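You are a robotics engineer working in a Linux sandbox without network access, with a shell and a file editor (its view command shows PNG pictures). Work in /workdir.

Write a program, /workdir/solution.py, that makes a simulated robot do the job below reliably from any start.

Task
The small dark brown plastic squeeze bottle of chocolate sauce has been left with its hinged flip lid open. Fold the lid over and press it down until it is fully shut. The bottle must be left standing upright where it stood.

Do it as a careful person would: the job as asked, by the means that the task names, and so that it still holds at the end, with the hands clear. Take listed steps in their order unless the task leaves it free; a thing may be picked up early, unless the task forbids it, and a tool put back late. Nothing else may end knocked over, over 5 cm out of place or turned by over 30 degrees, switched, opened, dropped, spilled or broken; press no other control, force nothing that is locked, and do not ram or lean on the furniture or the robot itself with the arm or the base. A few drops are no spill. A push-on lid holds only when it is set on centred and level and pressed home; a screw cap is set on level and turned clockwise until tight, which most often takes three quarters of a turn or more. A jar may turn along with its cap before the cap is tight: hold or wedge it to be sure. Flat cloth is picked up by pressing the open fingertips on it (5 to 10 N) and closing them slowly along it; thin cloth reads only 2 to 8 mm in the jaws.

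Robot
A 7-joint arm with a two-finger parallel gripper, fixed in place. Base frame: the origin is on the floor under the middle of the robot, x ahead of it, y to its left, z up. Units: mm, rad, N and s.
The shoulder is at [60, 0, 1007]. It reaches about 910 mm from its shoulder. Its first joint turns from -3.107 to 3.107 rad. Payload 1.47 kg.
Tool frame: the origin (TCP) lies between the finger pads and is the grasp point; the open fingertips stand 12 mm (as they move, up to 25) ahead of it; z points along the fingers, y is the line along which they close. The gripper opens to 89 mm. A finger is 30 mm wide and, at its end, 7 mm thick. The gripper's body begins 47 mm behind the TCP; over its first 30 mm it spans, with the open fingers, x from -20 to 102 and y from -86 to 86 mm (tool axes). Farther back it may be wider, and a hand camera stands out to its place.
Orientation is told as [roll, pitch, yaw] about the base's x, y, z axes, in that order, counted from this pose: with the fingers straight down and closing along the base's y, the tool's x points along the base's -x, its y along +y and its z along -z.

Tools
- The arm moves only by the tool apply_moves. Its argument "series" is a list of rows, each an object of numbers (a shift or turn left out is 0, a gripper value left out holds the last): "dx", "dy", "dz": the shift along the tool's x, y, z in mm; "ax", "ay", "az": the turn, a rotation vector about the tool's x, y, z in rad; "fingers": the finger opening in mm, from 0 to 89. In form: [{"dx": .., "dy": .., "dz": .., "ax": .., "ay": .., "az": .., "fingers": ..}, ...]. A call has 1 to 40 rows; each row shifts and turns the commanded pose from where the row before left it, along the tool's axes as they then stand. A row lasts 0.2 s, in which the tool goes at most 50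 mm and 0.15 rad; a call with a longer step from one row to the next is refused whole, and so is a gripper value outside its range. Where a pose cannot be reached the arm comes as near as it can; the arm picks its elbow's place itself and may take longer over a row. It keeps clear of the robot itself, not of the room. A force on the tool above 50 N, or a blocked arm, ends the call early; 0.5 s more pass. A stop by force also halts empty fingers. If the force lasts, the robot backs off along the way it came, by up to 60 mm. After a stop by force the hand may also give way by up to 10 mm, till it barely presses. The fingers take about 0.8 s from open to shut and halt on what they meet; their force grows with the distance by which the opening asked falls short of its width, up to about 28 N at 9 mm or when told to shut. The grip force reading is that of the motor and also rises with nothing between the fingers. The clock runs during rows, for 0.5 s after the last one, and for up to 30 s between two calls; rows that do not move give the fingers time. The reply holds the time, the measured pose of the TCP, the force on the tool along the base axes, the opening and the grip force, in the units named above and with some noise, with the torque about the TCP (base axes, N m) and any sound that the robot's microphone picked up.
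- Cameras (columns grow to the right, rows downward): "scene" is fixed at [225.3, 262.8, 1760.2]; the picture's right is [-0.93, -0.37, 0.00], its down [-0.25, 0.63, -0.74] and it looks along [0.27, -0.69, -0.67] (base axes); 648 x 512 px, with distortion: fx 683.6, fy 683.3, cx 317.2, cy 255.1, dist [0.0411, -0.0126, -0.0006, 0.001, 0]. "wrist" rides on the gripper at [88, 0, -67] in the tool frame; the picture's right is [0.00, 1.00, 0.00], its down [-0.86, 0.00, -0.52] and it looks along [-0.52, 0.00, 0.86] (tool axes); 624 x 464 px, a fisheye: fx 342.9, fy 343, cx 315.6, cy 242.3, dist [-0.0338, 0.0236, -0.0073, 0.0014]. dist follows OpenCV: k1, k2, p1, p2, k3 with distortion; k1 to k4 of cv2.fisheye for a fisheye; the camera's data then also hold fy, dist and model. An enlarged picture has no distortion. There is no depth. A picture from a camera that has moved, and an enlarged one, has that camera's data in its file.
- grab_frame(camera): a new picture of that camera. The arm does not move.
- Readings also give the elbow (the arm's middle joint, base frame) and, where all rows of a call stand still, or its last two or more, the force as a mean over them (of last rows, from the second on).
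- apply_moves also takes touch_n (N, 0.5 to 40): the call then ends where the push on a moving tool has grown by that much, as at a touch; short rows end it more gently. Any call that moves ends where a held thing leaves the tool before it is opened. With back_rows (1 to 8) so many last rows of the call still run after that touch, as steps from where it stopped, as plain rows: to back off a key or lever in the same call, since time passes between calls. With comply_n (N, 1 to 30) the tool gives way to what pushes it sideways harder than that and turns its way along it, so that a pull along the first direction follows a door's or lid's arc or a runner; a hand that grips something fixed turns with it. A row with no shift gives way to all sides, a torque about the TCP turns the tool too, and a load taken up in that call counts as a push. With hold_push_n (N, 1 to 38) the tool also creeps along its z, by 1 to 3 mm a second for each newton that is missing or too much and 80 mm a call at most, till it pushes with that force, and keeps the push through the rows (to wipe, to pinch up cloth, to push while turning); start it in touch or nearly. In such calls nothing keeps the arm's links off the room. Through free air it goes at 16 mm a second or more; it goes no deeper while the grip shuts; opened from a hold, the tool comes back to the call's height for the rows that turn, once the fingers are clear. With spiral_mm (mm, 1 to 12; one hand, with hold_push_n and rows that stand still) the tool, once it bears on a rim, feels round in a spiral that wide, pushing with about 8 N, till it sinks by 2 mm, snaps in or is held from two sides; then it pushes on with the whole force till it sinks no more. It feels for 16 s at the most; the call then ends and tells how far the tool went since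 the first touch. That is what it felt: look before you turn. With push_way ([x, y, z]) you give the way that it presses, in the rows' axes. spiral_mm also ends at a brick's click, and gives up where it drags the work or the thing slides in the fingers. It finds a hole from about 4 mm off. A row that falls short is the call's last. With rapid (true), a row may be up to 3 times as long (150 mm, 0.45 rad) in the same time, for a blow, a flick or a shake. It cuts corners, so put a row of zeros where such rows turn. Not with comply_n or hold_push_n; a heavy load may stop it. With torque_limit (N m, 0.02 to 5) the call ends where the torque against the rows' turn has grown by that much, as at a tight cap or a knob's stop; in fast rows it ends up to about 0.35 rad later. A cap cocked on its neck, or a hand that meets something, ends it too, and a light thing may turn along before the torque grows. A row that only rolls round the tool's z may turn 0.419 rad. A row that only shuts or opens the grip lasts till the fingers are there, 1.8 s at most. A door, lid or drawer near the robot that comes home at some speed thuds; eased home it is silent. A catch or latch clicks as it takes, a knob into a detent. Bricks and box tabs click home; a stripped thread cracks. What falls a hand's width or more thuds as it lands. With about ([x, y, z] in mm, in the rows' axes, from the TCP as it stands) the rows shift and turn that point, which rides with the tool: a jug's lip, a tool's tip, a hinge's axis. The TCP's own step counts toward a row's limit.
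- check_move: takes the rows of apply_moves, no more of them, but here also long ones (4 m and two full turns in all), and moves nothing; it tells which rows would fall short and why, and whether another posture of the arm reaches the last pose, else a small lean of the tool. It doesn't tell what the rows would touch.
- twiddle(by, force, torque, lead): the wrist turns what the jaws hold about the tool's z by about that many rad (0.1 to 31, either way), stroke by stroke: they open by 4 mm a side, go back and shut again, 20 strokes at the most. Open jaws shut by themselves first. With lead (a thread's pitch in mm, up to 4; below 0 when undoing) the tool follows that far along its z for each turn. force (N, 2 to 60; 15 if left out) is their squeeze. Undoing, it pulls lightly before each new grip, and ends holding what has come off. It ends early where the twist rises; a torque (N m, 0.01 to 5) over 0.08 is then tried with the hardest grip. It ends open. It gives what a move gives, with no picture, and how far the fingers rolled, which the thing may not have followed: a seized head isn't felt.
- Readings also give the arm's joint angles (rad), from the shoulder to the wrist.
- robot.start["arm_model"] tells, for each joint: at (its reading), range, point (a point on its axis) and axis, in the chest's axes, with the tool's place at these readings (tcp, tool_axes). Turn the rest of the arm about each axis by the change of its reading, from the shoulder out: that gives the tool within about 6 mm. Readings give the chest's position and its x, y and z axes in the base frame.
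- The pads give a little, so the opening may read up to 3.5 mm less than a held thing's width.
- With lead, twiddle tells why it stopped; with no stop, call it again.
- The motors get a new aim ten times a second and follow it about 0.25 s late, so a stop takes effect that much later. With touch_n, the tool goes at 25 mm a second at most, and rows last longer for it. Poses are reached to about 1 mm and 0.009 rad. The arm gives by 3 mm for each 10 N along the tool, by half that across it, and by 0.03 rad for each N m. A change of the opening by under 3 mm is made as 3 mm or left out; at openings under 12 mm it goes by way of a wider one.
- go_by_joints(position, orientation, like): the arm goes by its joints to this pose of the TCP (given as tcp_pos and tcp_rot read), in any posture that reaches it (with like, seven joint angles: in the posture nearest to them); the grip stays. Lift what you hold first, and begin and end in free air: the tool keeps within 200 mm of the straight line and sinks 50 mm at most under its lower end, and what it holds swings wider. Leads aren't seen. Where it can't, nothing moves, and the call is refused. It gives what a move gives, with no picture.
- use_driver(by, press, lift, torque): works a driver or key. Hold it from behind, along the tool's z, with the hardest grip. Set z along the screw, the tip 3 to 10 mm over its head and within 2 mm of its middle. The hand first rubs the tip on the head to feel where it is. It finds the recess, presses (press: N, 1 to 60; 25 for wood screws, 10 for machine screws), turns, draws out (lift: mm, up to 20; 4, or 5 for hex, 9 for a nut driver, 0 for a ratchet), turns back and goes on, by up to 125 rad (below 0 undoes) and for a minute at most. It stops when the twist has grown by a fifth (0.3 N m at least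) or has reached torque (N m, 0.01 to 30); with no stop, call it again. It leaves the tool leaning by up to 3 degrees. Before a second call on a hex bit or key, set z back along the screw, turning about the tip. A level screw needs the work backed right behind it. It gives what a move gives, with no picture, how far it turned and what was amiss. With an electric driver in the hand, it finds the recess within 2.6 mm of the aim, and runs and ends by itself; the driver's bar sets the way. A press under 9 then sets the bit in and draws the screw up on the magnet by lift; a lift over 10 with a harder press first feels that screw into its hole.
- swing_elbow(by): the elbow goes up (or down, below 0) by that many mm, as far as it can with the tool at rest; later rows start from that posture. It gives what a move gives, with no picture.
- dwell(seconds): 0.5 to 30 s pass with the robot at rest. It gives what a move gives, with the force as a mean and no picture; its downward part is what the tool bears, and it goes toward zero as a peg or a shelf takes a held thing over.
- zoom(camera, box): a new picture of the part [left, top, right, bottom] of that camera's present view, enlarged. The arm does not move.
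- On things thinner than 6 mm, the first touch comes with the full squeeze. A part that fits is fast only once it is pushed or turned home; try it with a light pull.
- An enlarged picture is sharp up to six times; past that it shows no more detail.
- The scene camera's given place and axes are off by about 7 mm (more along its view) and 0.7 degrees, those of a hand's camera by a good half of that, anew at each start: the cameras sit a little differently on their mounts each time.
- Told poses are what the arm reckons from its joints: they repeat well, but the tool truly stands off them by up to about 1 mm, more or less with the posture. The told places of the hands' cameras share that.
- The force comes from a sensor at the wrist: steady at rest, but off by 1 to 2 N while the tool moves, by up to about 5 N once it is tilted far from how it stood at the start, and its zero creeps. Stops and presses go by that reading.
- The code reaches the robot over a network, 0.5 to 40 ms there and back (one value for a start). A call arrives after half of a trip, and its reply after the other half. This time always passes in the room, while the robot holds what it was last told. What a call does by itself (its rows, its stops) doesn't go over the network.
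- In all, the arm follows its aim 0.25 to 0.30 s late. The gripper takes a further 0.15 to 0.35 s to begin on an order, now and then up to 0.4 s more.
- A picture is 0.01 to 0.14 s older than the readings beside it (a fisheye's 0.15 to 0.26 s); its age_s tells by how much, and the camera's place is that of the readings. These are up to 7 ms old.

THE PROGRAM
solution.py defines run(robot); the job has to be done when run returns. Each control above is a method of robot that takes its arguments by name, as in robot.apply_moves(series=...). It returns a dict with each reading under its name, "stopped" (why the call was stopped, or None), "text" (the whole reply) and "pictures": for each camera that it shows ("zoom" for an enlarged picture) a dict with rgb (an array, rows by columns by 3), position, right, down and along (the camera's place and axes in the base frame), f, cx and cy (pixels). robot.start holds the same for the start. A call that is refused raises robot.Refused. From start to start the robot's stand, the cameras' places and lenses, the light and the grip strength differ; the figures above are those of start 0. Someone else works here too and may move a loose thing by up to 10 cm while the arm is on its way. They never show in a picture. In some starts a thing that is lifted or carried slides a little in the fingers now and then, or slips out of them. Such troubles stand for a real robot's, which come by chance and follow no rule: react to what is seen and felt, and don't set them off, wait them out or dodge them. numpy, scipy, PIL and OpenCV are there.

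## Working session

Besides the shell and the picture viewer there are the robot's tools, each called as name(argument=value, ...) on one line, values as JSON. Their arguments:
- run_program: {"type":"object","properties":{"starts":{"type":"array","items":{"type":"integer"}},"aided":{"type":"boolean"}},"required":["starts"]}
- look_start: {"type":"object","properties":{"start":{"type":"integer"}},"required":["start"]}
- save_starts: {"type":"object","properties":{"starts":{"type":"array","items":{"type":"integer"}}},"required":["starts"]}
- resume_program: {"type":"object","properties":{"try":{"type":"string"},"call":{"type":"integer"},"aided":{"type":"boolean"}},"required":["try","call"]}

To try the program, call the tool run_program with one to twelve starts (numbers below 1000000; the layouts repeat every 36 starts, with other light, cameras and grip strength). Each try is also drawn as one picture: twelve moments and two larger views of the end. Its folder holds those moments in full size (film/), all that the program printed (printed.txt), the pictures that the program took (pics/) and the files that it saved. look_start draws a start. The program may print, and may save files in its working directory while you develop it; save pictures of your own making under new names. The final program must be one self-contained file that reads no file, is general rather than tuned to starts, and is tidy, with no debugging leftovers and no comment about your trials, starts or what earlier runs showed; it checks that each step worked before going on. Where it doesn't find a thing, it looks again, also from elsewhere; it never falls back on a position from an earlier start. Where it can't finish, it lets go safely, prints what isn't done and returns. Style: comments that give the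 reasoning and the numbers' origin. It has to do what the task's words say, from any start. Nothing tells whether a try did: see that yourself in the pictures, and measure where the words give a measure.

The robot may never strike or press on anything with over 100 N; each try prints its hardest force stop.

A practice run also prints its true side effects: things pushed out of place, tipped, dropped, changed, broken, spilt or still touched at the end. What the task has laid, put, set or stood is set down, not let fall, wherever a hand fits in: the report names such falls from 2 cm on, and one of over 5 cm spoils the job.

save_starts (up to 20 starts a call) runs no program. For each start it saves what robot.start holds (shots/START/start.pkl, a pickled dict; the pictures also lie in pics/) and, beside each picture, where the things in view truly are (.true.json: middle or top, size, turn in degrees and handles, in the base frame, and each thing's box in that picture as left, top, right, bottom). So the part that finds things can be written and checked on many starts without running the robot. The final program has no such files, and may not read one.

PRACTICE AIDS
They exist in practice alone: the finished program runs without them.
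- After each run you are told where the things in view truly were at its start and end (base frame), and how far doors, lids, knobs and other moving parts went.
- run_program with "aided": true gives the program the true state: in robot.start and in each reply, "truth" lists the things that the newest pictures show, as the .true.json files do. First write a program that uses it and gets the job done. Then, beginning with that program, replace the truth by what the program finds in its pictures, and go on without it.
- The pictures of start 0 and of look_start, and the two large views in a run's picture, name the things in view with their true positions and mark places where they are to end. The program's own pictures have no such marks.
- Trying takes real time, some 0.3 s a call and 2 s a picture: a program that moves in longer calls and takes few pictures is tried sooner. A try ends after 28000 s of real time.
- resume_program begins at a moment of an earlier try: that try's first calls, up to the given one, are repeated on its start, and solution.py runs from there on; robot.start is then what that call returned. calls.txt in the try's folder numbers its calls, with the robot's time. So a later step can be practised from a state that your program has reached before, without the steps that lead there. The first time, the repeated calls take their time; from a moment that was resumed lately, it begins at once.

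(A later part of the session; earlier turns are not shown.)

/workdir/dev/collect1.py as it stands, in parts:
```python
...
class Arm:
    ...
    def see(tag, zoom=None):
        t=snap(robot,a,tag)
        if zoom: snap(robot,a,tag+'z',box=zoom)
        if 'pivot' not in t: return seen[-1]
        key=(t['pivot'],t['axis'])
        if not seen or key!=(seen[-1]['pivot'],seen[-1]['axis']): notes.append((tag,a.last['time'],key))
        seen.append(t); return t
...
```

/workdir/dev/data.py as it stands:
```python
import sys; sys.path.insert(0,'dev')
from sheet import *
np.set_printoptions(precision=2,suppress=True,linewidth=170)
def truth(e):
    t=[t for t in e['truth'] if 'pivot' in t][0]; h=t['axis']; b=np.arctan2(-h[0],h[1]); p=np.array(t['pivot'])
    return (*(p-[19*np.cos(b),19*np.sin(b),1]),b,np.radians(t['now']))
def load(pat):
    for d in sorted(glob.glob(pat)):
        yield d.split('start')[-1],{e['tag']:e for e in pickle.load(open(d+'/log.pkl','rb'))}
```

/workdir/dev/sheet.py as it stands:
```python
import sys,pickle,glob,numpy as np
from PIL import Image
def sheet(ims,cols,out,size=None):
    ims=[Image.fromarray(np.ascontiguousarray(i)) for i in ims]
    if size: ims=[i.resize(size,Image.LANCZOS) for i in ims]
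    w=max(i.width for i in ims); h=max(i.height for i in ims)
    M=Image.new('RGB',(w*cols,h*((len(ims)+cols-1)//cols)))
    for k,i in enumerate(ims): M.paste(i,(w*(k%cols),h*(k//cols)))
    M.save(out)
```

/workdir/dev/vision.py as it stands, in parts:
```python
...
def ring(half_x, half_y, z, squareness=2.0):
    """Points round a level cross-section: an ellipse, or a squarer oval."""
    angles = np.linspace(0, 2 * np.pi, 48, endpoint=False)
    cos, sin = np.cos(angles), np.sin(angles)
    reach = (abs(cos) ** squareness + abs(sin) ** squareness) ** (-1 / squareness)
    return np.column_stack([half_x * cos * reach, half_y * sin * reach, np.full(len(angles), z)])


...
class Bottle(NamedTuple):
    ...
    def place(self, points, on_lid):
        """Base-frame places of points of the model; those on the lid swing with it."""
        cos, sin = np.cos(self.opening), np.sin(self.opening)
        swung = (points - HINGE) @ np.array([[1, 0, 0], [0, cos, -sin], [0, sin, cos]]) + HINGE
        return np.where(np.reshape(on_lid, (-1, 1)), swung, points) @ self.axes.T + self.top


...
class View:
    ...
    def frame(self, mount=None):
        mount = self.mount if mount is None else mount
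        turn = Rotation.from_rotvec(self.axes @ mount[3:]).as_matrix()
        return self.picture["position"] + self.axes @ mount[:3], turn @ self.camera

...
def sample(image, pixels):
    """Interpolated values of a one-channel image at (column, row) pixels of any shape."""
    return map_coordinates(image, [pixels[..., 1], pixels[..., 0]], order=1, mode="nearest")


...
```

View /tmp/a.png

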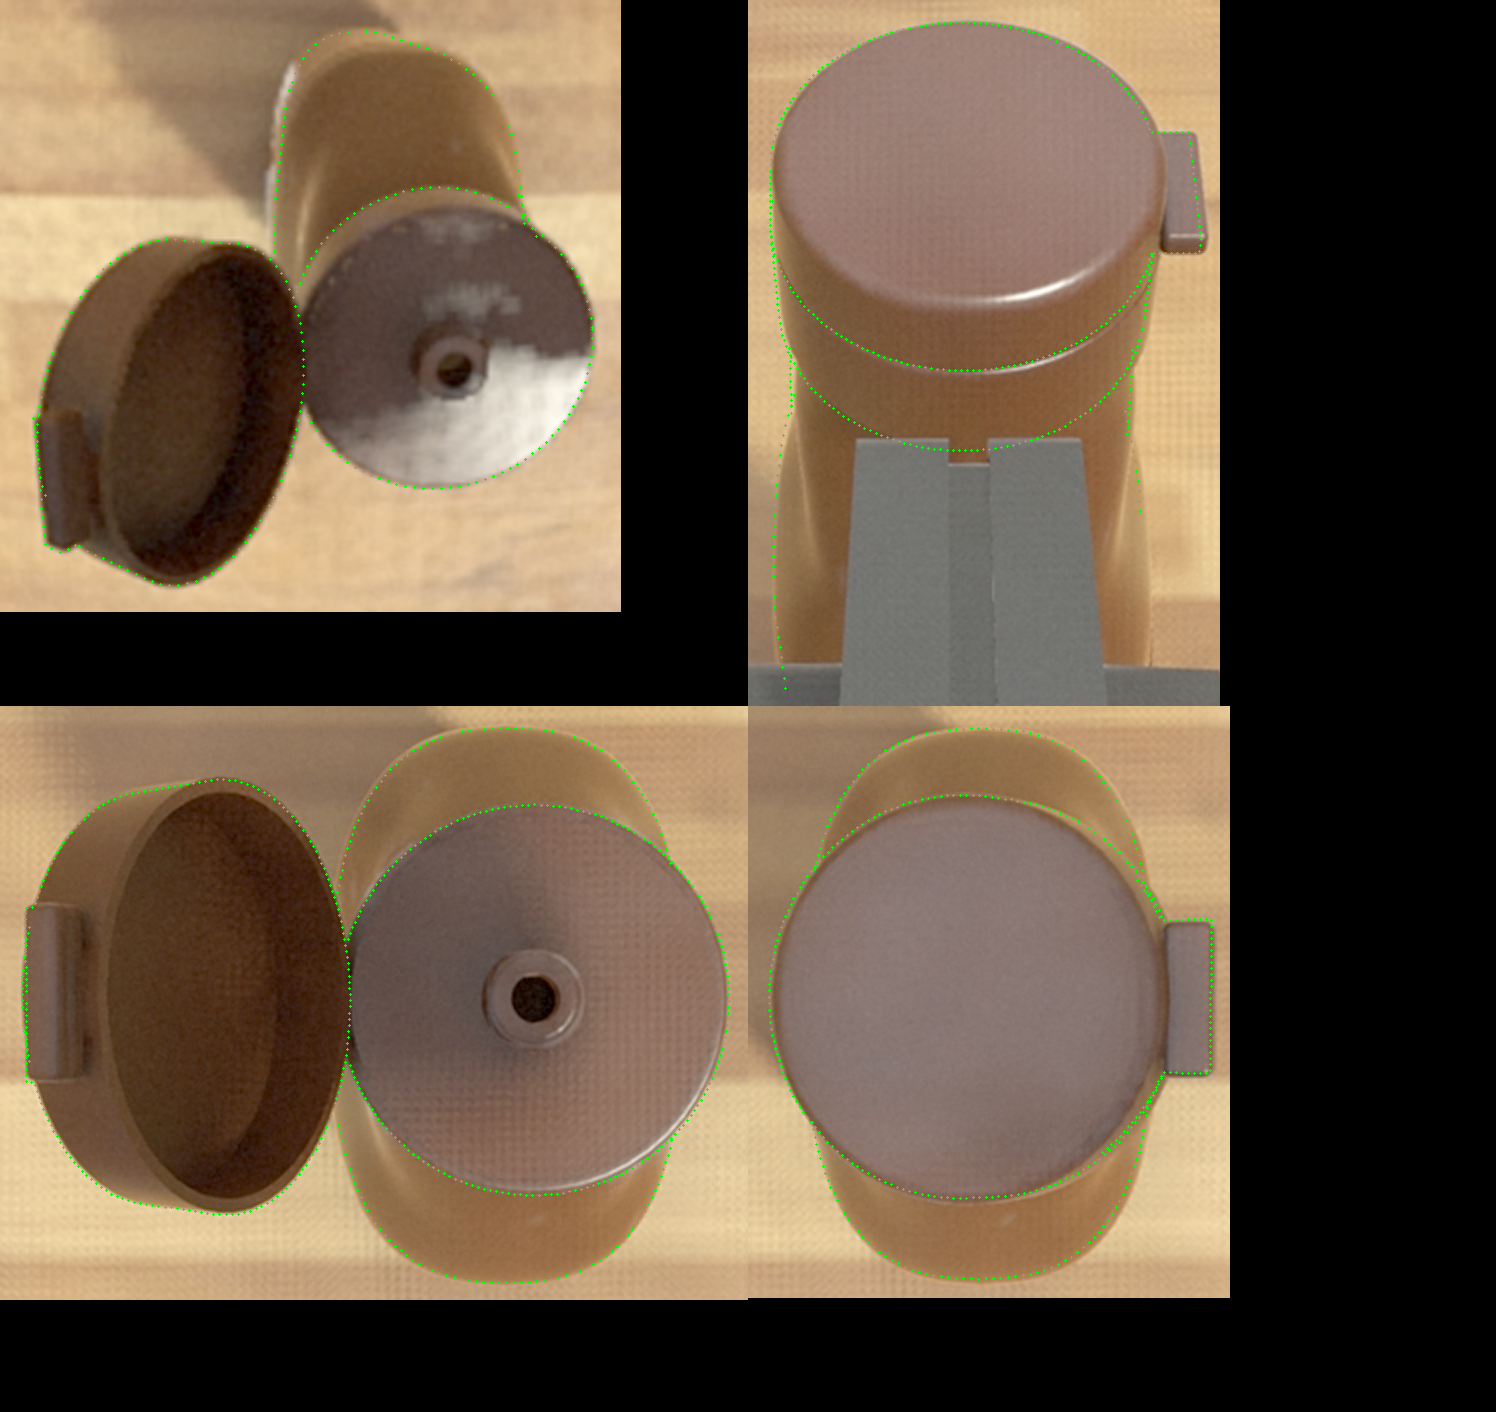

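```bash
cd /workdir; mkdir -p src; cat > src/see.py <<'EOF'
import itertools
from typing import NamedTuple

import cv2
import numpy as np
from numpy.lib.stride_tricks import sliding_window_view
from scipy.ndimage import map_coordinates, maximum_filter
from scipy.spatial.transform import Rotation

UP = np.array([0.0, 0.0, 1.0])


# --- The bottle's shape -------------------------------------------------------
# Sizes in mm, measured from enlarged pictures of it. Its own frame lies in the
# middle of the cap's top, with x along the hinge, y toward the hinge and z up.

CAP_RADIUS = 19.0
HINGE = np.array([0.0, 19.3, 1.8])
LID_TOP = 8.2


def ring(half_x, half_y, z, squareness=2.0):
    """Points round a level cross-section: an ellipse, or a squarer oval."""
    angles = np.linspace(0, 2 * np.pi, 48, endpoint=False)
    cos, sin = np.cos(angles), np.sin(angles)
    reach = (abs(cos) ** squareness + abs(sin) ** squareness) ** (-1 / squareness)
    return np.column_stack([half_x * cos * reach, half_y * sin * reach, np.full(len(angles), z)])


def box(xs, ys, zs):
    return np.array(list(itertools.product(xs, ys, zs)), float)


# Convex parts, in the order in which they hide each other from above. The
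# first two swing about the hinge; they are given as they lie when shut.
TAB, LID, CAP, NECK, BODY = range(5)
PARTS = [
    box((-6.9, 6.9), (-17, -22.4), (2.1, 4.2)),
    np.vstack([ring(CAP_RADIUS, CAP_RADIUS, 0), ring(18.3, 18.3, LID_TOP)]),
    np.vstack([ring(CAP_RADIUS, CAP_RADIUS, 0), ring(CAP_RADIUS, CAP_RADIUS, -13.5)]),
    np.vstack([ring(19.5, 18, -18), ring(26, 18.7, -37, 2.2)]),
    np.vstack([ring(26, 18.7, -37, 2.2), ring(34.5, 22, -56, 2.6), ring(35.5, 21, -161, 2.6),
               ring(32.5, 18, -166, 2.6)]),
]


class Bottle(NamedTuple):
    """An upright bottle: the middle of its cap's top, the bearing to the hinge, the lid's angle."""
    x: float
    y: float
    z: float
    bearing: float
    opening: float

    @property
    def top(self):
        return np.array(self[:3])

    @property
    def axes(self):
        cos, sin = np.cos(self.bearing), np.sin(self.bearing)
        return np.array([[sin, cos, 0], [-cos, sin, 0], [0, 0, 1]])

    def place(self, points, on_lid=False):
        """Base-frame places of points of the model; those on the lid swing with it."""
        cos, sin = np.cos(self.opening), np.sin(self.opening)
        swung = (points - HINGE) @ np.array([[1, 0, 0], [0, cos, -sin], [0, sin, cos]]) + HINGE
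        return np.where(np.expand_dims(on_lid, -1), swung, points) @ self.axes.T + self.top


# --- Pictures -----------------------------------------------------------------

class View:
    """A picture of the wrist camera, with the tool's pose and the finger opening.

    The mount is the camera's shift and turn from its told place, in the tool's axes.
    """

    def __init__(self, picture, tcp, axes, opening, mount):
        self.picture, self.tcp, self.axes, self.opening, self.mount = picture, tcp, axes, opening, mount
        self.colour = cv2.GaussianBlur(picture["rgb"].astype(np.float32), (0, 0), 0.7)
        self.clear = self.clear_of_fingers()

    def camera(self, mount=None):
        mount = self.mount if mount is None else mount
        told = np.column_stack([self.picture[name] for name in ("right", "down", "along")])
        turn = Rotation.from_rotvec(self.axes @ mount[3:]).as_matrix()
        return self.picture["position"] + self.axes @ mount[:3], turn @ told

    def project(self, points, mount=None):
        position, axes = self.camera(mount)
        x, y, z = ((points - position) @ axes).T
        lens = self.picture
        if lens.get("model") == "fisheye":
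            off_axis = np.hypot(x, y) + 1e-9
            angle = np.arctan2(off_axis, z)
            scale = angle * np.polyval([*lens["dist"][3::-1], 1], angle ** 2) / off_axis
        else:
            scale = 1 / z
        return np.stack([lens["cx"] + lens["f"] * x * scale,
                         lens["cy"] + lens.get("fy", lens["f"]) * y * scale], -1)

    def point_at_height(self, pixel, z):
        lens = self.picture
        matrix = np.array([[lens["f"], 0, lens["cx"]], [0, lens["fy"], lens["cy"]], [0, 0, 1]])
        flat = cv2.fisheye.undistortPoints(np.array([[pixel]], float), matrix, np.array(lens["dist"][:4], float))
        position, axes = self.camera()
        ray = axes @ [*flat[0, 0], 1]
        return position + ray * (z - position[2]) / min(ray[2], -1e-3)

    def clear_of_fingers(self):
        """Mask of the pixels that neither fingertips, their thicker roots nor their links cover."""
        clear = np.ones(self.colour.shape[:2], np.uint8)
        gap = self.opening / 2
        for side in (-1, 1):
            for ys, zs in (((-1, 10), (-40, 14)), ((0, 15), (-40, -4)), ((0, 42), (-47, -25))):
                corners = box((-17, 17), side * (gap + np.array(ys)), zs) @ self.axes.T + self.tcp
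                cv2.fillConvexPoly(clear, cv2.convexHull(self.project(corners).astype(np.int32)), 0)
        clear[:3] = clear[-3:] = clear[:, :3] = clear[:, -3:] = 0
        return clear


def sample(image, pixels):
    """Interpolated values of a one-channel image at (column, row) pixels of any shape."""
    return map_coordinates(image, [pixels[..., 1], pixels[..., 0]], order=1, mode="nearest")


class Outline(NamedTuple):
    """Points of the model on visible edges; the outer ones border on the background."""
    points: np.ndarray
    part: np.ndarray
    pixels: np.ndarray
    normals: np.ndarray
    outer: np.ndarray


def outline(view, bottle, spacing=3.0):
    """The edges that the bottle would show in the view, sampled every few pixels."""
    hulls, found = [], []
    for part, points in enumerate(PARTS):
        pixels = view.project(bottle.place(points, part <= LID))
        corners = cv2.convexHull(pixels.astype(np.float32), returnPoints=False)[:, 0]
        corners = np.append(corners, corners[0])
        sides = np.diff(pixels[corners], axis=0)
        lengths = np.hypot(*sides.T) + 1e-9
        normals = sides[:, ::-1] * [1, -1] / lengths[:, None]
        ends = np.append(0, np.cumsum(lengths))
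        along = np.arange(0, ends[-1], max(spacing, ends[-1] / 200))
        side = np.searchsorted(ends, along, "right") - 1
        share = ((along - ends[side]) / lengths[side])[:, None]
        hulls.append((normals, (normals * pixels[corners[:-1]]).sum(1)))
        found.append((points[corners[side]] * (1 - share) + points[corners[side + 1]] * share,
                      np.full(len(side), part), pixels[corners[side]] + sides[side] * share, normals[side]))
    points, part, pixels, normals = map(np.concatenate, zip(*found))
    covered = np.array([((pixels + 2 * normals) @ normal.T < offset).all(1) for normal, offset in hulls])
    outer = ~covered.any(0)
    inner = ~covered[TAB] & ((part == LID) | ((part == CAP) & ~covered[LID]))
    keep = (outer | inner) & (sample(view.clear, pixels) > 0)
    return Outline(points[keep], part[keep], pixels[keep], normals[keep], outer[keep])


def nearest_edges(view, pixels, normals, outer, reach):
    """How far along each normal a colour edge lies (px), and how distinct it is (0 to 1)."""
    steps = np.arange(-reach - 1, reach + 1.1, 0.5)
    line = pixels[:, None] + normals[:, None] * steps[:, None]
    colour = np.stack([sample(view.colour[..., channel], line) for channel in range(3)], -1)
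    rise = colour[:, 4:] - colour[:, :-4]
    steps = steps[2:-2]
    strength = np.linalg.norm(rise, axis=2)
    # Bottle and fingers are darker than what lies behind them.
    strength[outer[:, None] & (rise[..., 1] < 0)] = 0
    relative = strength / (colour[:, 2:-2].mean(2) + 20)
    best = np.argmax(relative * np.exp(-0.5 * (steps / reach) ** 2), axis=1)
    peak = strength ** 4 * (abs(steps - steps[best, None]) <= 1.5) + 1e-9
    offsets = (peak * steps).sum(1) / peak.sum(1)
    return offsets, np.clip(relative[np.arange(len(best)), best] / 0.4, 0, 1)


def fit_edges(view, trace, start, spread, reaches):
    """Adjusts a model's values, known to about `spread`, till its edges lie on the picture's.

    trace(values) gives a function from values to the edges' pixels, their normals and which
    are outer ones. Each round seeks edges within the next of `reaches` (px). Returns the
    values and their support: the share of the model's edges that the picture bears out.
    """
    values = np.array(start, float)
    for reach in reaches:
        pixels_at, normals, outer = trace(values)
        if len(normals) < 30:
            return values, 0.0
        pixels = pixels_at(values)
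        offsets, trust = nearest_edges(view, pixels, normals, outer, reach)
        slopes = np.column_stack([((pixels_at(values + nudge) - pixels) * normals).sum(1) / 1e-3
                                  for nudge in np.diag(spread) * 1e-3])
        step = np.zeros(len(values))
        for _ in range(6):
            # Cauchy weights keep shadows, glare and wood grain from pulling the fit.
            weights = trust / (1 + ((offsets - slopes @ step) / max(0.6, reach / 4)) ** 2)
            step = np.linalg.solve(slopes.T * weights @ slopes + np.eye(len(values)),
                                   slopes.T @ (weights * offsets) + (start - values) / spread)
        values += step * spread
    return values, np.mean((trust * (abs(offsets - slopes @ step) < 1.2))[outer])


FG = [1.14, 12.47, -17.0, 7.6]


def fit_mount(view):
    """Finds how the camera sits on its mount from the open fingers, whose place is known.

    The told place is off by some 4 mm and 0.4 degrees, too much for a lid of this size.
    """
    gap = view.opening / 2
    # Edges that show against the background, as two ends and the way outward (tool axes):
    # the pad's end, the pad's far side, and the back of the fingertip.
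    edges = [([-11, gap + FG[0], FG[1]], [10, gap + FG[0], FG[1]], [0, 0, 1]),
             ([FG[2], gap + FG[0], -22], [FG[2], gap + FG[0], 7], [-1, 0, 0]),
             ([15, gap + FG[3], 9], [15, gap + FG[3], -3], [0, 1, 0])]
    first, last, outward = np.swapaxes(np.vstack([edges, np.multiply(edges, [1, -1, 1])]) @ view.axes.T, 0, 1)
    count = 14
    points = np.linspace(first, last, count).reshape(-1, 3) + view.tcp
    along, outward = np.tile(last - first, (count, 1)), np.tile(outward, (count, 1))

    def trace(mount):
        pixels = view.project(points, mount)
        tangents = view.project(points + 0.01 * along, mount) - pixels
        normals = tangents[:, ::-1] * [1, -1] / np.hypot(*tangents.T)[:, None]
        normals *= np.sign(((view.project(points + outward, mount) - pixels) * normals).sum(1))[:, None]
        return lambda trial: view.project(points, trial), normals, np.ones(len(points), bool)

    spread = np.array([3.0, 3.0, 3.0, 0.006, 0.006, 0.006])
    return fit_edges(view, trace, np.zeros(6), spread, (24, 16, 8, 4, 2, 2))


def fit_bottle(view, guess, reaches=(10, 8, 6, 4, 3, 2, 2)):
    """The bottle whose outline best fits the picture near a guess, and its support."""
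    def trace(values):
        edge = outline(view, Bottle(*values))
        return (lambda trial: view.project(Bottle(*trial).place(edge.points, edge.part <= LID)),
                edge.normals, edge.outer)

    values, support = fit_edges(view, trace, np.array(guess), np.array([20, 20, 20, 0.3, 0.3]), reaches)
    return Bottle(*values), support


def brown_spots(view, light, count):
    """Pixels amid the most distinct dark, reddish patches of about the bottle's size."""
    red, green = view.colour[..., 0], view.colour[..., 1]
    darkness = np.clip(cv2.GaussianBlur(light, (0, 0), 40) - light, 0, 0.8)
    patches = cv2.GaussianBlur(darkness * (red > 1.15 * green + 2) * view.clear, (0, 0), 9)
    rows, columns = np.nonzero((patches == maximum_filter(patches, 41)) & (patches > 0.1))
    order = np.argsort(-patches[rows, columns])[:count]
    return np.column_stack([columns, rows])[order]


def search(view, heights):
    """Seeks the bottle all over a picture, with its cap at about one of these heights."""
    # Brown plastic and pale wood differ most in green; its logarithm ignores the exposure.
    light = np.log(cv2.GaussianBlur(view.colour[..., 1], (0, 0), 1.0) + 12)
    # For each of 16 ways, how much brighter it gets that way near each pixel.
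    ways, slack = 16, 36
    grid = np.dstack(np.indices(light.shape)[::-1])
    rises = []
    for angle in np.arange(ways) * 2 * np.pi / ways:
        across = 2.5 * np.array([np.cos(angle), np.sin(angle)])
        rise = np.clip((sample(light, grid + across) - sample(light, grid - across)) / 0.6, 0, 1)
        rises.append(np.pad(maximum_filter(rise * view.clear, 3), slack))
    shifted = sliding_window_view(np.array(rises), (2 * slack + 1,) * 2, (1, 2))[..., ::2, ::2]

    def slide(bottle):
        edge = outline(view, bottle, spacing=5.0)
        if edge.outer.sum() < 20:
            return 0.0, bottle
        columns, rows = np.round(edge.pixels[edge.outer]).astype(int).T
        way = np.round(np.arctan2(*edge.normals[edge.outer].T[::-1]) * ways / (2 * np.pi)).astype(int) % ways
        scores = shifted[way, rows, columns].mean(0)
        shift = 2 * np.array(np.unravel_index(scores.argmax(), scores.shape))[::-1] - slack
        top = view.point_at_height(view.project(bottle.top) + shift, bottle.z)
        return scores.max(), Bottle(*top, *bottle[3:])

    guesses = []
    for spot, z in itertools.product(brown_spots(view, light, 6), heights):
        x, y, _ = view.point_at_height(spot, z - 40)
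        guesses += [slide(Bottle(x, y, z, *np.radians([bearing, opening])))
                    for bearing in range(0, 360, 20) for opening in (10, 50, 90, 125)]
    fits = [fit_bottle(view, slide(guess)[1]) for _, guess in sorted(guesses, reverse=True)[:16]]
    return max(fits, key=lambda fit: fit[1], default=(None, 0.0))
EOF
cat > dev/t2.py <<'EOF'
from data import *
import sys; sys.path.insert(0,'src')
import see; from see import *
D=list(load('runs/010_*'))
for FG in ([1.14,12.47,-17,7.6],[0,11,-15,7.5],[0,9.8,-13.55,8.16],[0.5,11,-15,8],[1,12,-16,8]):
  see.FG[:]=FG; E={}; Q={}; MM=[]
  for s,L in D:
    ms=[]
    for tag in ('survey','top','behind','folded'):
        e=L[tag]; v=View(e['pic'],e['pos'],e['axes'],e['width'],np.zeros(6)); ms.append(fit_mount(v))
    m,q=max(ms,key=lambda x:x[1]); MM.append([*m*[1,1,1,57,57,57],q,min(x[1] for x in ms),np.ptp([x[0][:3] for x in ms],axis=0).max()])
    for tag in ('survey','top','behind','folded','side'):
        e=L[tag]; v=View(e['pic'],e['pos'],e['axes'],e['width'],m); T=Bottle(*truth(e))
        b,qq=fit_bottle(v,T); d=(np.array(b)-T)*[1,1,1,57.3,57.3]; E.setdefault(tag,[]).append([*d,qq])
  print(FG,np.mean(MM,0))
  for k in E: print('  ',k,np.mean(E[k],0),np.std(E[k],0))
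EOF
time python dev/t2.py
```

```text
[1.14, 12.47, -17, 7.6] [-0.51 -0.81  0.27  0.   -0.02  0.01  1.    1.    0.51]
   survey [-0.88  2.68  1.17  0.63 -1.75  0.82] [1.44 1.99 2.36 0.77 1.53 0.03]
   top [-0.23  0.28 -2.26  0.06  0.23  0.94] [0.58 0.6  0.66 0.3  0.37 0.02]
   behind [-0.62 -0.27 -1.13  0.1  -0.19  0.83] [0.31 0.48 0.41 0.13 0.25 0.02]
   folded [-0.22  0.03 -1.7  -0.09  0.69  0.84] [0.63 0.76 0.54 0.29 1.48 0.02]
   side [ 0.3   0.16 -1.17 -0.41  1.26  0.9 ] [1.03 0.76 0.7  0.59 1.42 0.03]
[0, 11, -15, 7.5] [-0.9  -0.83  0.58  0.    0.12 -0.    1.    1.    0.51]
   survey [ 0.2   2.48  0.73  0.83 -1.7   0.81] [1.43 2.07 2.65 0.77 1.61 0.04]
   top [ 0.17  0.26 -2.82  0.27  0.29  0.93] [0.56 0.63 0.67 0.27 0.44 0.03]
   behind [-0.47 -0.28 -1.7   0.18 -0.21  0.83] [0.32 0.48 0.43 0.12 0.27 0.02]
   folded [ 0.16 -0.02 -2.32 -0.27  1.01  0.83] [0.62 0.78 0.6  0.3  1.53 0.03]
   side [ 0.88  0.14 -1.3  -0.34  1.14  0.9 ] [0.95 0.77 0.72 0.63 1.34 0.03]
[0, 9.8, -13.55, 8.16] [ 0.32 -0.85 -0.35 -0.02 -0.06 -0.    1.    1.    0.51]
   survey [-1.07  2.52  2.18  0.6  -1.69  0.83] [1.26 1.9  2.31 0.73 1.53 0.03]
   top [ 0.04  0.23 -1.26  0.02  0.24  0.93] [0.54 0.59 0.69 0.25 0.38 0.02]
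   behind [-0.29 -0.29 -0.14  0.07 -0.14  0.83] [0.3  0.47 0.45 0.12 0.26 0.02]
   folded [ 0.05 -0.03 -0.7  -0.04  0.81  0.83] [0.6  0.74 0.55 0.27 1.49 0.02]
   side [-0.07  0.11 -0.27 -0.35  1.22  0.9 ] [0.95 0.74 0.69 0.63 1.43 0.03]
[0.5, 11, -15, 8] [ 0.05 -0.83 -0.07 -0.01 -0.03  0.    1.    1.    0.5 ]
   survey [-0.83  2.57  1.78  0.62 -1.72  0.83] [1.31 1.92 2.35 0.75 1.54 0.03]
   top [ 0.05  0.25 -1.67  0.06  0.24  0.94] [0.55 0.59 0.67 0.27 0.38 0.02]
   behind [-0.33 -0.28 -0.54  0.09 -0.16  0.83] [0.3  0.47 0.43 0.12 0.24 0.02]
   folded [ 0.06 -0.01 -1.1  -0.08  0.8   0.84] [0.61 0.73 0.54 0.27 1.47 0.02]
   side [ 0.17  0.13 -0.56 -0.37  1.22  0.9 ] [0.97 0.74 0.69 0.6  1.37 0.03]
[1, 12, -16, 8] [ 0.13 -0.83  0.11 -0.   -0.07  0.    1.    1.    0.51]
   survey [-0.93  2.67  1.76  0.58 -1.71  0.83] [1.41 1.98 2.32 0.75 1.51 0.03]
   top [ 0.05  0.27 -1.76  0.01  0.22  0.94] [0.57 0.59 0.68 0.29 0.38 0.02]
   behind [-0.26 -0.27 -0.63  0.07 -0.16  0.83] [0.31 0.48 0.41 0.13 0.25 0.02]
   folded [ 0.06  0.02 -1.19 -0.03  0.67  0.83] [0.63 0.75 0.54 0.29 1.5  0.02]
   side [ 0.26  0.15 -0.65 -0.37  1.27  0.9 ] [1.   0.75 0.69 0.6  1.42 0.03]
real	0m13.766s
user	0m12.848s
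sys	0m0.876s
```

```bash
cd /workdir; sed -i 's/^FG = .*/FG = [0.5, 11, -15, 8]/' src/see.py; cat > dev/t3.py <<'EOF'
from data import *
import sys,time; sys.path.insert(0,'src')
import see; from see import *
from multiprocessing import Pool
D=list(load('runs/010_*'))
def job(k):
    cv2.setNumThreads(1)
    s,L=D[k]; out=[]
    e=L['survey']; m,_=fit_mount(View(e['pic'],e['pos'],e['axes'],e['width'],np.zeros(6)))
    for tag in ('survey','top','behind','folded','side'):
        e=L[tag]; v=View(e['pic'],e['pos'],e['axes'],e['width'],m); T=Bottle(*truth(e))
        hs=e['pic']['position'][2]-np.geomspace(220,560,9) if tag=='survey' else [T.z+8]
        t=time.process_time(); b,q=search(v,hs); t=time.process_time()-t
        d=(np.array(b)-T)*[1,1,1,57.3,57.3]; d[3]=(d[3]+180)%360-180
        px=outline(v,T).pixels; mask=np.zeros(v.clear.shape,np.uint8); cv2.fillConvexPoly(mask,cv2.convexHull(px.astype(np.int32)),255); mask=cv2.dilate(mask,np.ones((9,9)))
        p2=dict(e['pic']); p2['rgb']=cv2.inpaint(np.ascontiguousarray(p2['rgb']),mask,5,cv2.INPAINT_TELEA)
        b2,q2=search(View(p2,e['pos'],e['axes'],e['width'],m),hs)
        out.append(f'{s:>3} {tag:7} {t:.1f}s {q:.2f} {np.round(d,1)}   neg {q2:.2f} {b2 and np.round(b2[:3])}')
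    return out
if __name__=='__main__':
    with Pool(6) as p: R=p.map(job,range(len(D)))
    for j in range(5):
        for r in R: print(r[j])
EOF
nproc; time OMP_NUM_THREADS=1 OPENBLAS_NUM_THREADS=1 python dev/t3.py
```

```text
2
  0 survey  7.4s 0.85 [-0.5 -0.6  1.6  0.3  0. ]   neg 0.47 [1680.  830.  865.]
 10 survey  6.8s 0.80 [ 0.5  0.3 -1.5 -0.5 -0.9]   neg 0.44 [1364.  -35.  910.]
 11 survey  8.2s 0.87 [-2.2  4.1  1.3  0.4 -2.7]   neg 0.55 [1363. -113.  907.]
 12 survey  6.7s 0.78 [-0.3  1.9 -2.7 -0.4  0.3]   neg 0.63 [1165.   37.  974.]
 13 survey  6.7s 0.87 [-1.6  1.2  0.8  0.5 -1.7]   neg 0.55 [1287. -114.  902.]
 14 survey  8.0s 0.81 [-0.5  1.4  2.   0.9 -0.8]   neg 0.66 [1174.  -33.  973.]
  4 survey  8.0s 0.78 [   1.     1.     1.1 -178.4 -144.6]   neg 0.56 [1179.  -34.  975.]
  5 survey  8.0s 0.84 [-3.   2.9  2.9 -0.2 -1. ]   neg 0.66 [1352.  -37.  911.]
  6 survey  8.5s 0.82 [ 1.4  2.9  2.6  1.5 -1.9]   neg 0.61 [1313.   41.  902.]
  7 survey  8.3s 0.80 [ 2.  -0.4 -3.2  0.   0.6]   neg 0.63 [1176.   33.  975.]
  8 survey  8.7s 0.85 [-0.9  4.   1.8  1.2 -2.5]   neg 0.61 [1285. -111.  908.]
  9 survey  8.5s 0.62 [ 661.7  167.9 -162.8   88.9    1.6]   neg 0.62 [1282.  -32.  903.]
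  0 top     1.8s 0.81 [  -0.2   -0.9   -2.4  179.8 -123.1]   neg 0.43 [ 918.   73. 1085.]
 10 top     2.1s 0.55 [  -1.1   35.2  -25.5   61.8 -102.2]   neg 0.31 [ 933.  104. 1069.]
 11 top     1.7s 0.82 [  -0.9    0.3   -0.7  179.6 -121.6]   neg 0.48 [ 701. -217. 1062.]
 12 top     2.2s 0.78 [  -0.1    1.    -1.2  179.6 -123.5]   neg 0.31 [ 879.  135. 1072.]
 13 top     2.2s 0.76 [  -1.    -0.1   -1.2  179.7 -123.8]   neg 0.47 [ 650. -218. 1061.]
 14 top     1.9s 0.77 [   0.3   -0.1   -1.1  179.5 -125.2]   neg 0.34 [ 874.   81. 1078.]
  4 top     1.7s 0.49 [  1.7  13.9   7.1   1.6 -53.3]   neg 0.35 [ 469. -143. 1084.]
  5 top     2.0s 0.75 [ -0.4   0.9   0.3  -0.7 -61.1]   neg 0.37 [ 524. -144. 1069.]
  6 top     2.3s 0.74 [  1.5   0.7  -1.   -0.8 -84.7]   neg 0.46 [ 704. -217. 1045.]
  7 top     2.3s 0.72 [  0.6  -0.1  -0.2  -0.6 -84.2]   neg 0.37 [ 444.  -94. 1077.]
  8 top     2.0s 0.82 [   0.5    0.9   -0.5  178.9 -119.5]   neg 0.48 [ 653. -216. 1055.]
  9 top     2.1s 0.82 [   0.5    1.    -1.4  179.9 -122.8]   neg 0.31 [ 888.  113. 1062.]
  0 behind  1.8s 0.82 [-0.4 -1.3 -0.6  0.   0.3]   neg 0.33 [ 791. -361. 1075.]
 10 behind  1.7s 0.82 [-0.4 -0.4 -0.1  0.2 -0.2]   neg 0.50 [ 998.  165. 1078.]
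 11 behind  2.1s 0.83 [-0.8 -0.3 -0.4  0.1 -0.4]   neg 0.32 [ 791. -413. 1064.]
 12 behind  2.2s 0.81 [-0.3  0.1 -0.7  0.1 -0.6]   neg 0.28 [ 740. -308. 1072.]
 13 behind  1.6s 0.86 [-1.1 -0.7 -1.2  0.1 -0.1]   neg 0.34 [ 741. -411. 1069.]
 14 behind  1.9s 0.83 [-0.3 -0.5  0.1 -0.1  0. ]   neg 0.30 [ 743. -364. 1066.]
  4 behind  2.3s 0.37 [-32.1  42.3  12.1 -15.5 -96.1]   neg 0.42 [ 876.   67. 1078.]
  5 behind  2.2s 0.87 [-0.1  0.  -0.4 -0.1  0.1]   neg 0.32 [ 791. -363. 1066.]
  6 behind  2.2s 0.37 [-35.9  39.7   3.7 -14.5 -53.1]   neg 0.34 [ 793. -410. 1071.]
  7 behind  2.1s 0.83 [ 0.  -0.2 -0.6  0.1 -0.5]   neg 0.28 [ 742. -309. 1073.]
  8 behind  2.2s 0.85 [-0.2  0.5 -0.2  0.1 -0.3]   neg 0.33 [ 741. -411. 1068.]
  9 behind  2.2s 0.84 [-0.   0.5 -0.9 -0.1 -0.1]   neg 0.42 [ 952.  188. 1069.]
  0 folded  1.7s 0.82 [-0.3 -1.6 -1.7 -0.   3.6]   neg 0.39 [ 918.   72. 1085.]
 10 folded  2.1s 0.86 [ 0.4 -0.2 -0.6 -0.1  0.8]   neg 0.30 [ 923.   74. 1083.]
 11 folded  2.3s 0.81 [-0.7  0.7 -0.8  0.  -2.1]   neg 0.42 [ 697. -220. 1054.]
 12 folded  1.8s 0.82 [ 0.1  0.8 -1.4  0.3 -0.3]   neg 0.45 [ 433.  -99. 1072.]
 13 folded  2.3s 0.86 [-1.2 -0.4 -1.3 -0.1  0.9]   neg 0.77 [ 372. -151. 1050.]
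 14 folded  1.6s 0.88 [ 0.8 -0.7  0.1  0.2  2. ]   neg 0.35 [ 878.   80. 1049.]
  4 folded  1.7s 0.83 [ 0.7 -0.7 -1.1 -0.4  2.4]   neg 0.35 [ 438. -139. 1069.]
  5 folded  2.0s 0.81 [-0.7  0.6 -1.1  0.4  0.7]   neg 0.41 [ 696. -172. 1063.]
  6 folded  2.4s 0.83 [ 1.1  0.1 -1.7 -0.4  1.8]   neg 0.48 [ 697. -217. 1034.]
  7 folded  2.4s 0.83 [ 0.6 -0.1 -0.4 -0.5  0.5]   neg 0.41 [ 446. -106. 1104.]
  8 folded  2.1s 0.85 [ 0.1  0.5 -0.9 -0.5 -0.2]   neg 0.49 [ 650. -220. 1067.]
  9 folded  2.4s 0.86 [-0.   1.1 -1.5  0.2  0.7]   neg 0.46 [ 914.  121. 1095.]
  0 side    1.5s 0.95 [ 0.9 -1.5 -1.3 -0.3  0.4]   neg 0.41 [1066.   17. 1091.]
 10 side    2.2s 0.92 [ 0.8 -0.3 -0.6 -0.7  1.1]   neg 0.41 [ 993.  165. 1078.]
 11 side    2.1s 0.90 [ 0.3  0.8 -0.4 -0.4  0.8]   neg 0.42 [1047.  -71. 1069.]
 12 side    1.6s 0.93 [-0.8  0.7 -1.5  0.4  1.5]   neg 0.40 [1007.   87. 1061.]
 13 side    2.2s 0.88 [-1.4 -0.2 -0.4 -1.3  4.1]   neg 0.56 [1087.  120. 1092.]
 14 side    1.9s 0.92 [0.  0.2 0.3 0.7 0.3]   neg 0.44 [ 981.  -24. 1081.]
  4 side    2.2s 0.65 [601.7 446.5   7.4   5.2 116.5]   neg 0.65 [1222.  246. 1073.]
  5 side    2.2s 0.92 [-1.4  0.3 -0.1  0.5  1.5]   neg 0.39 [1012.   -2. 1069.]
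  6 side    2.3s 0.87 [ 1.5  0.1 -0.2 -0.4  0.4]   neg 0.43 [1034.  -29. 1066.]
  7 side    2.3s 0.95 [-0.4 -0.1 -0.2  0.4  1.9]   neg 0.40 [ 981.   55. 1080.]
  8 side    2.3s 0.87 [ 0.7  1.1 -0.8 -1.   1.4]   neg 0.47 [1035.   -3. 1070.]
  9 side    2.2s 0.91 [-1.   1.3 -1.1  0.   4.2]   neg 0.36 [1172.   80. 1085.]
real	3m13.140s
user	6m17.564s
sys	0m3.564s
```

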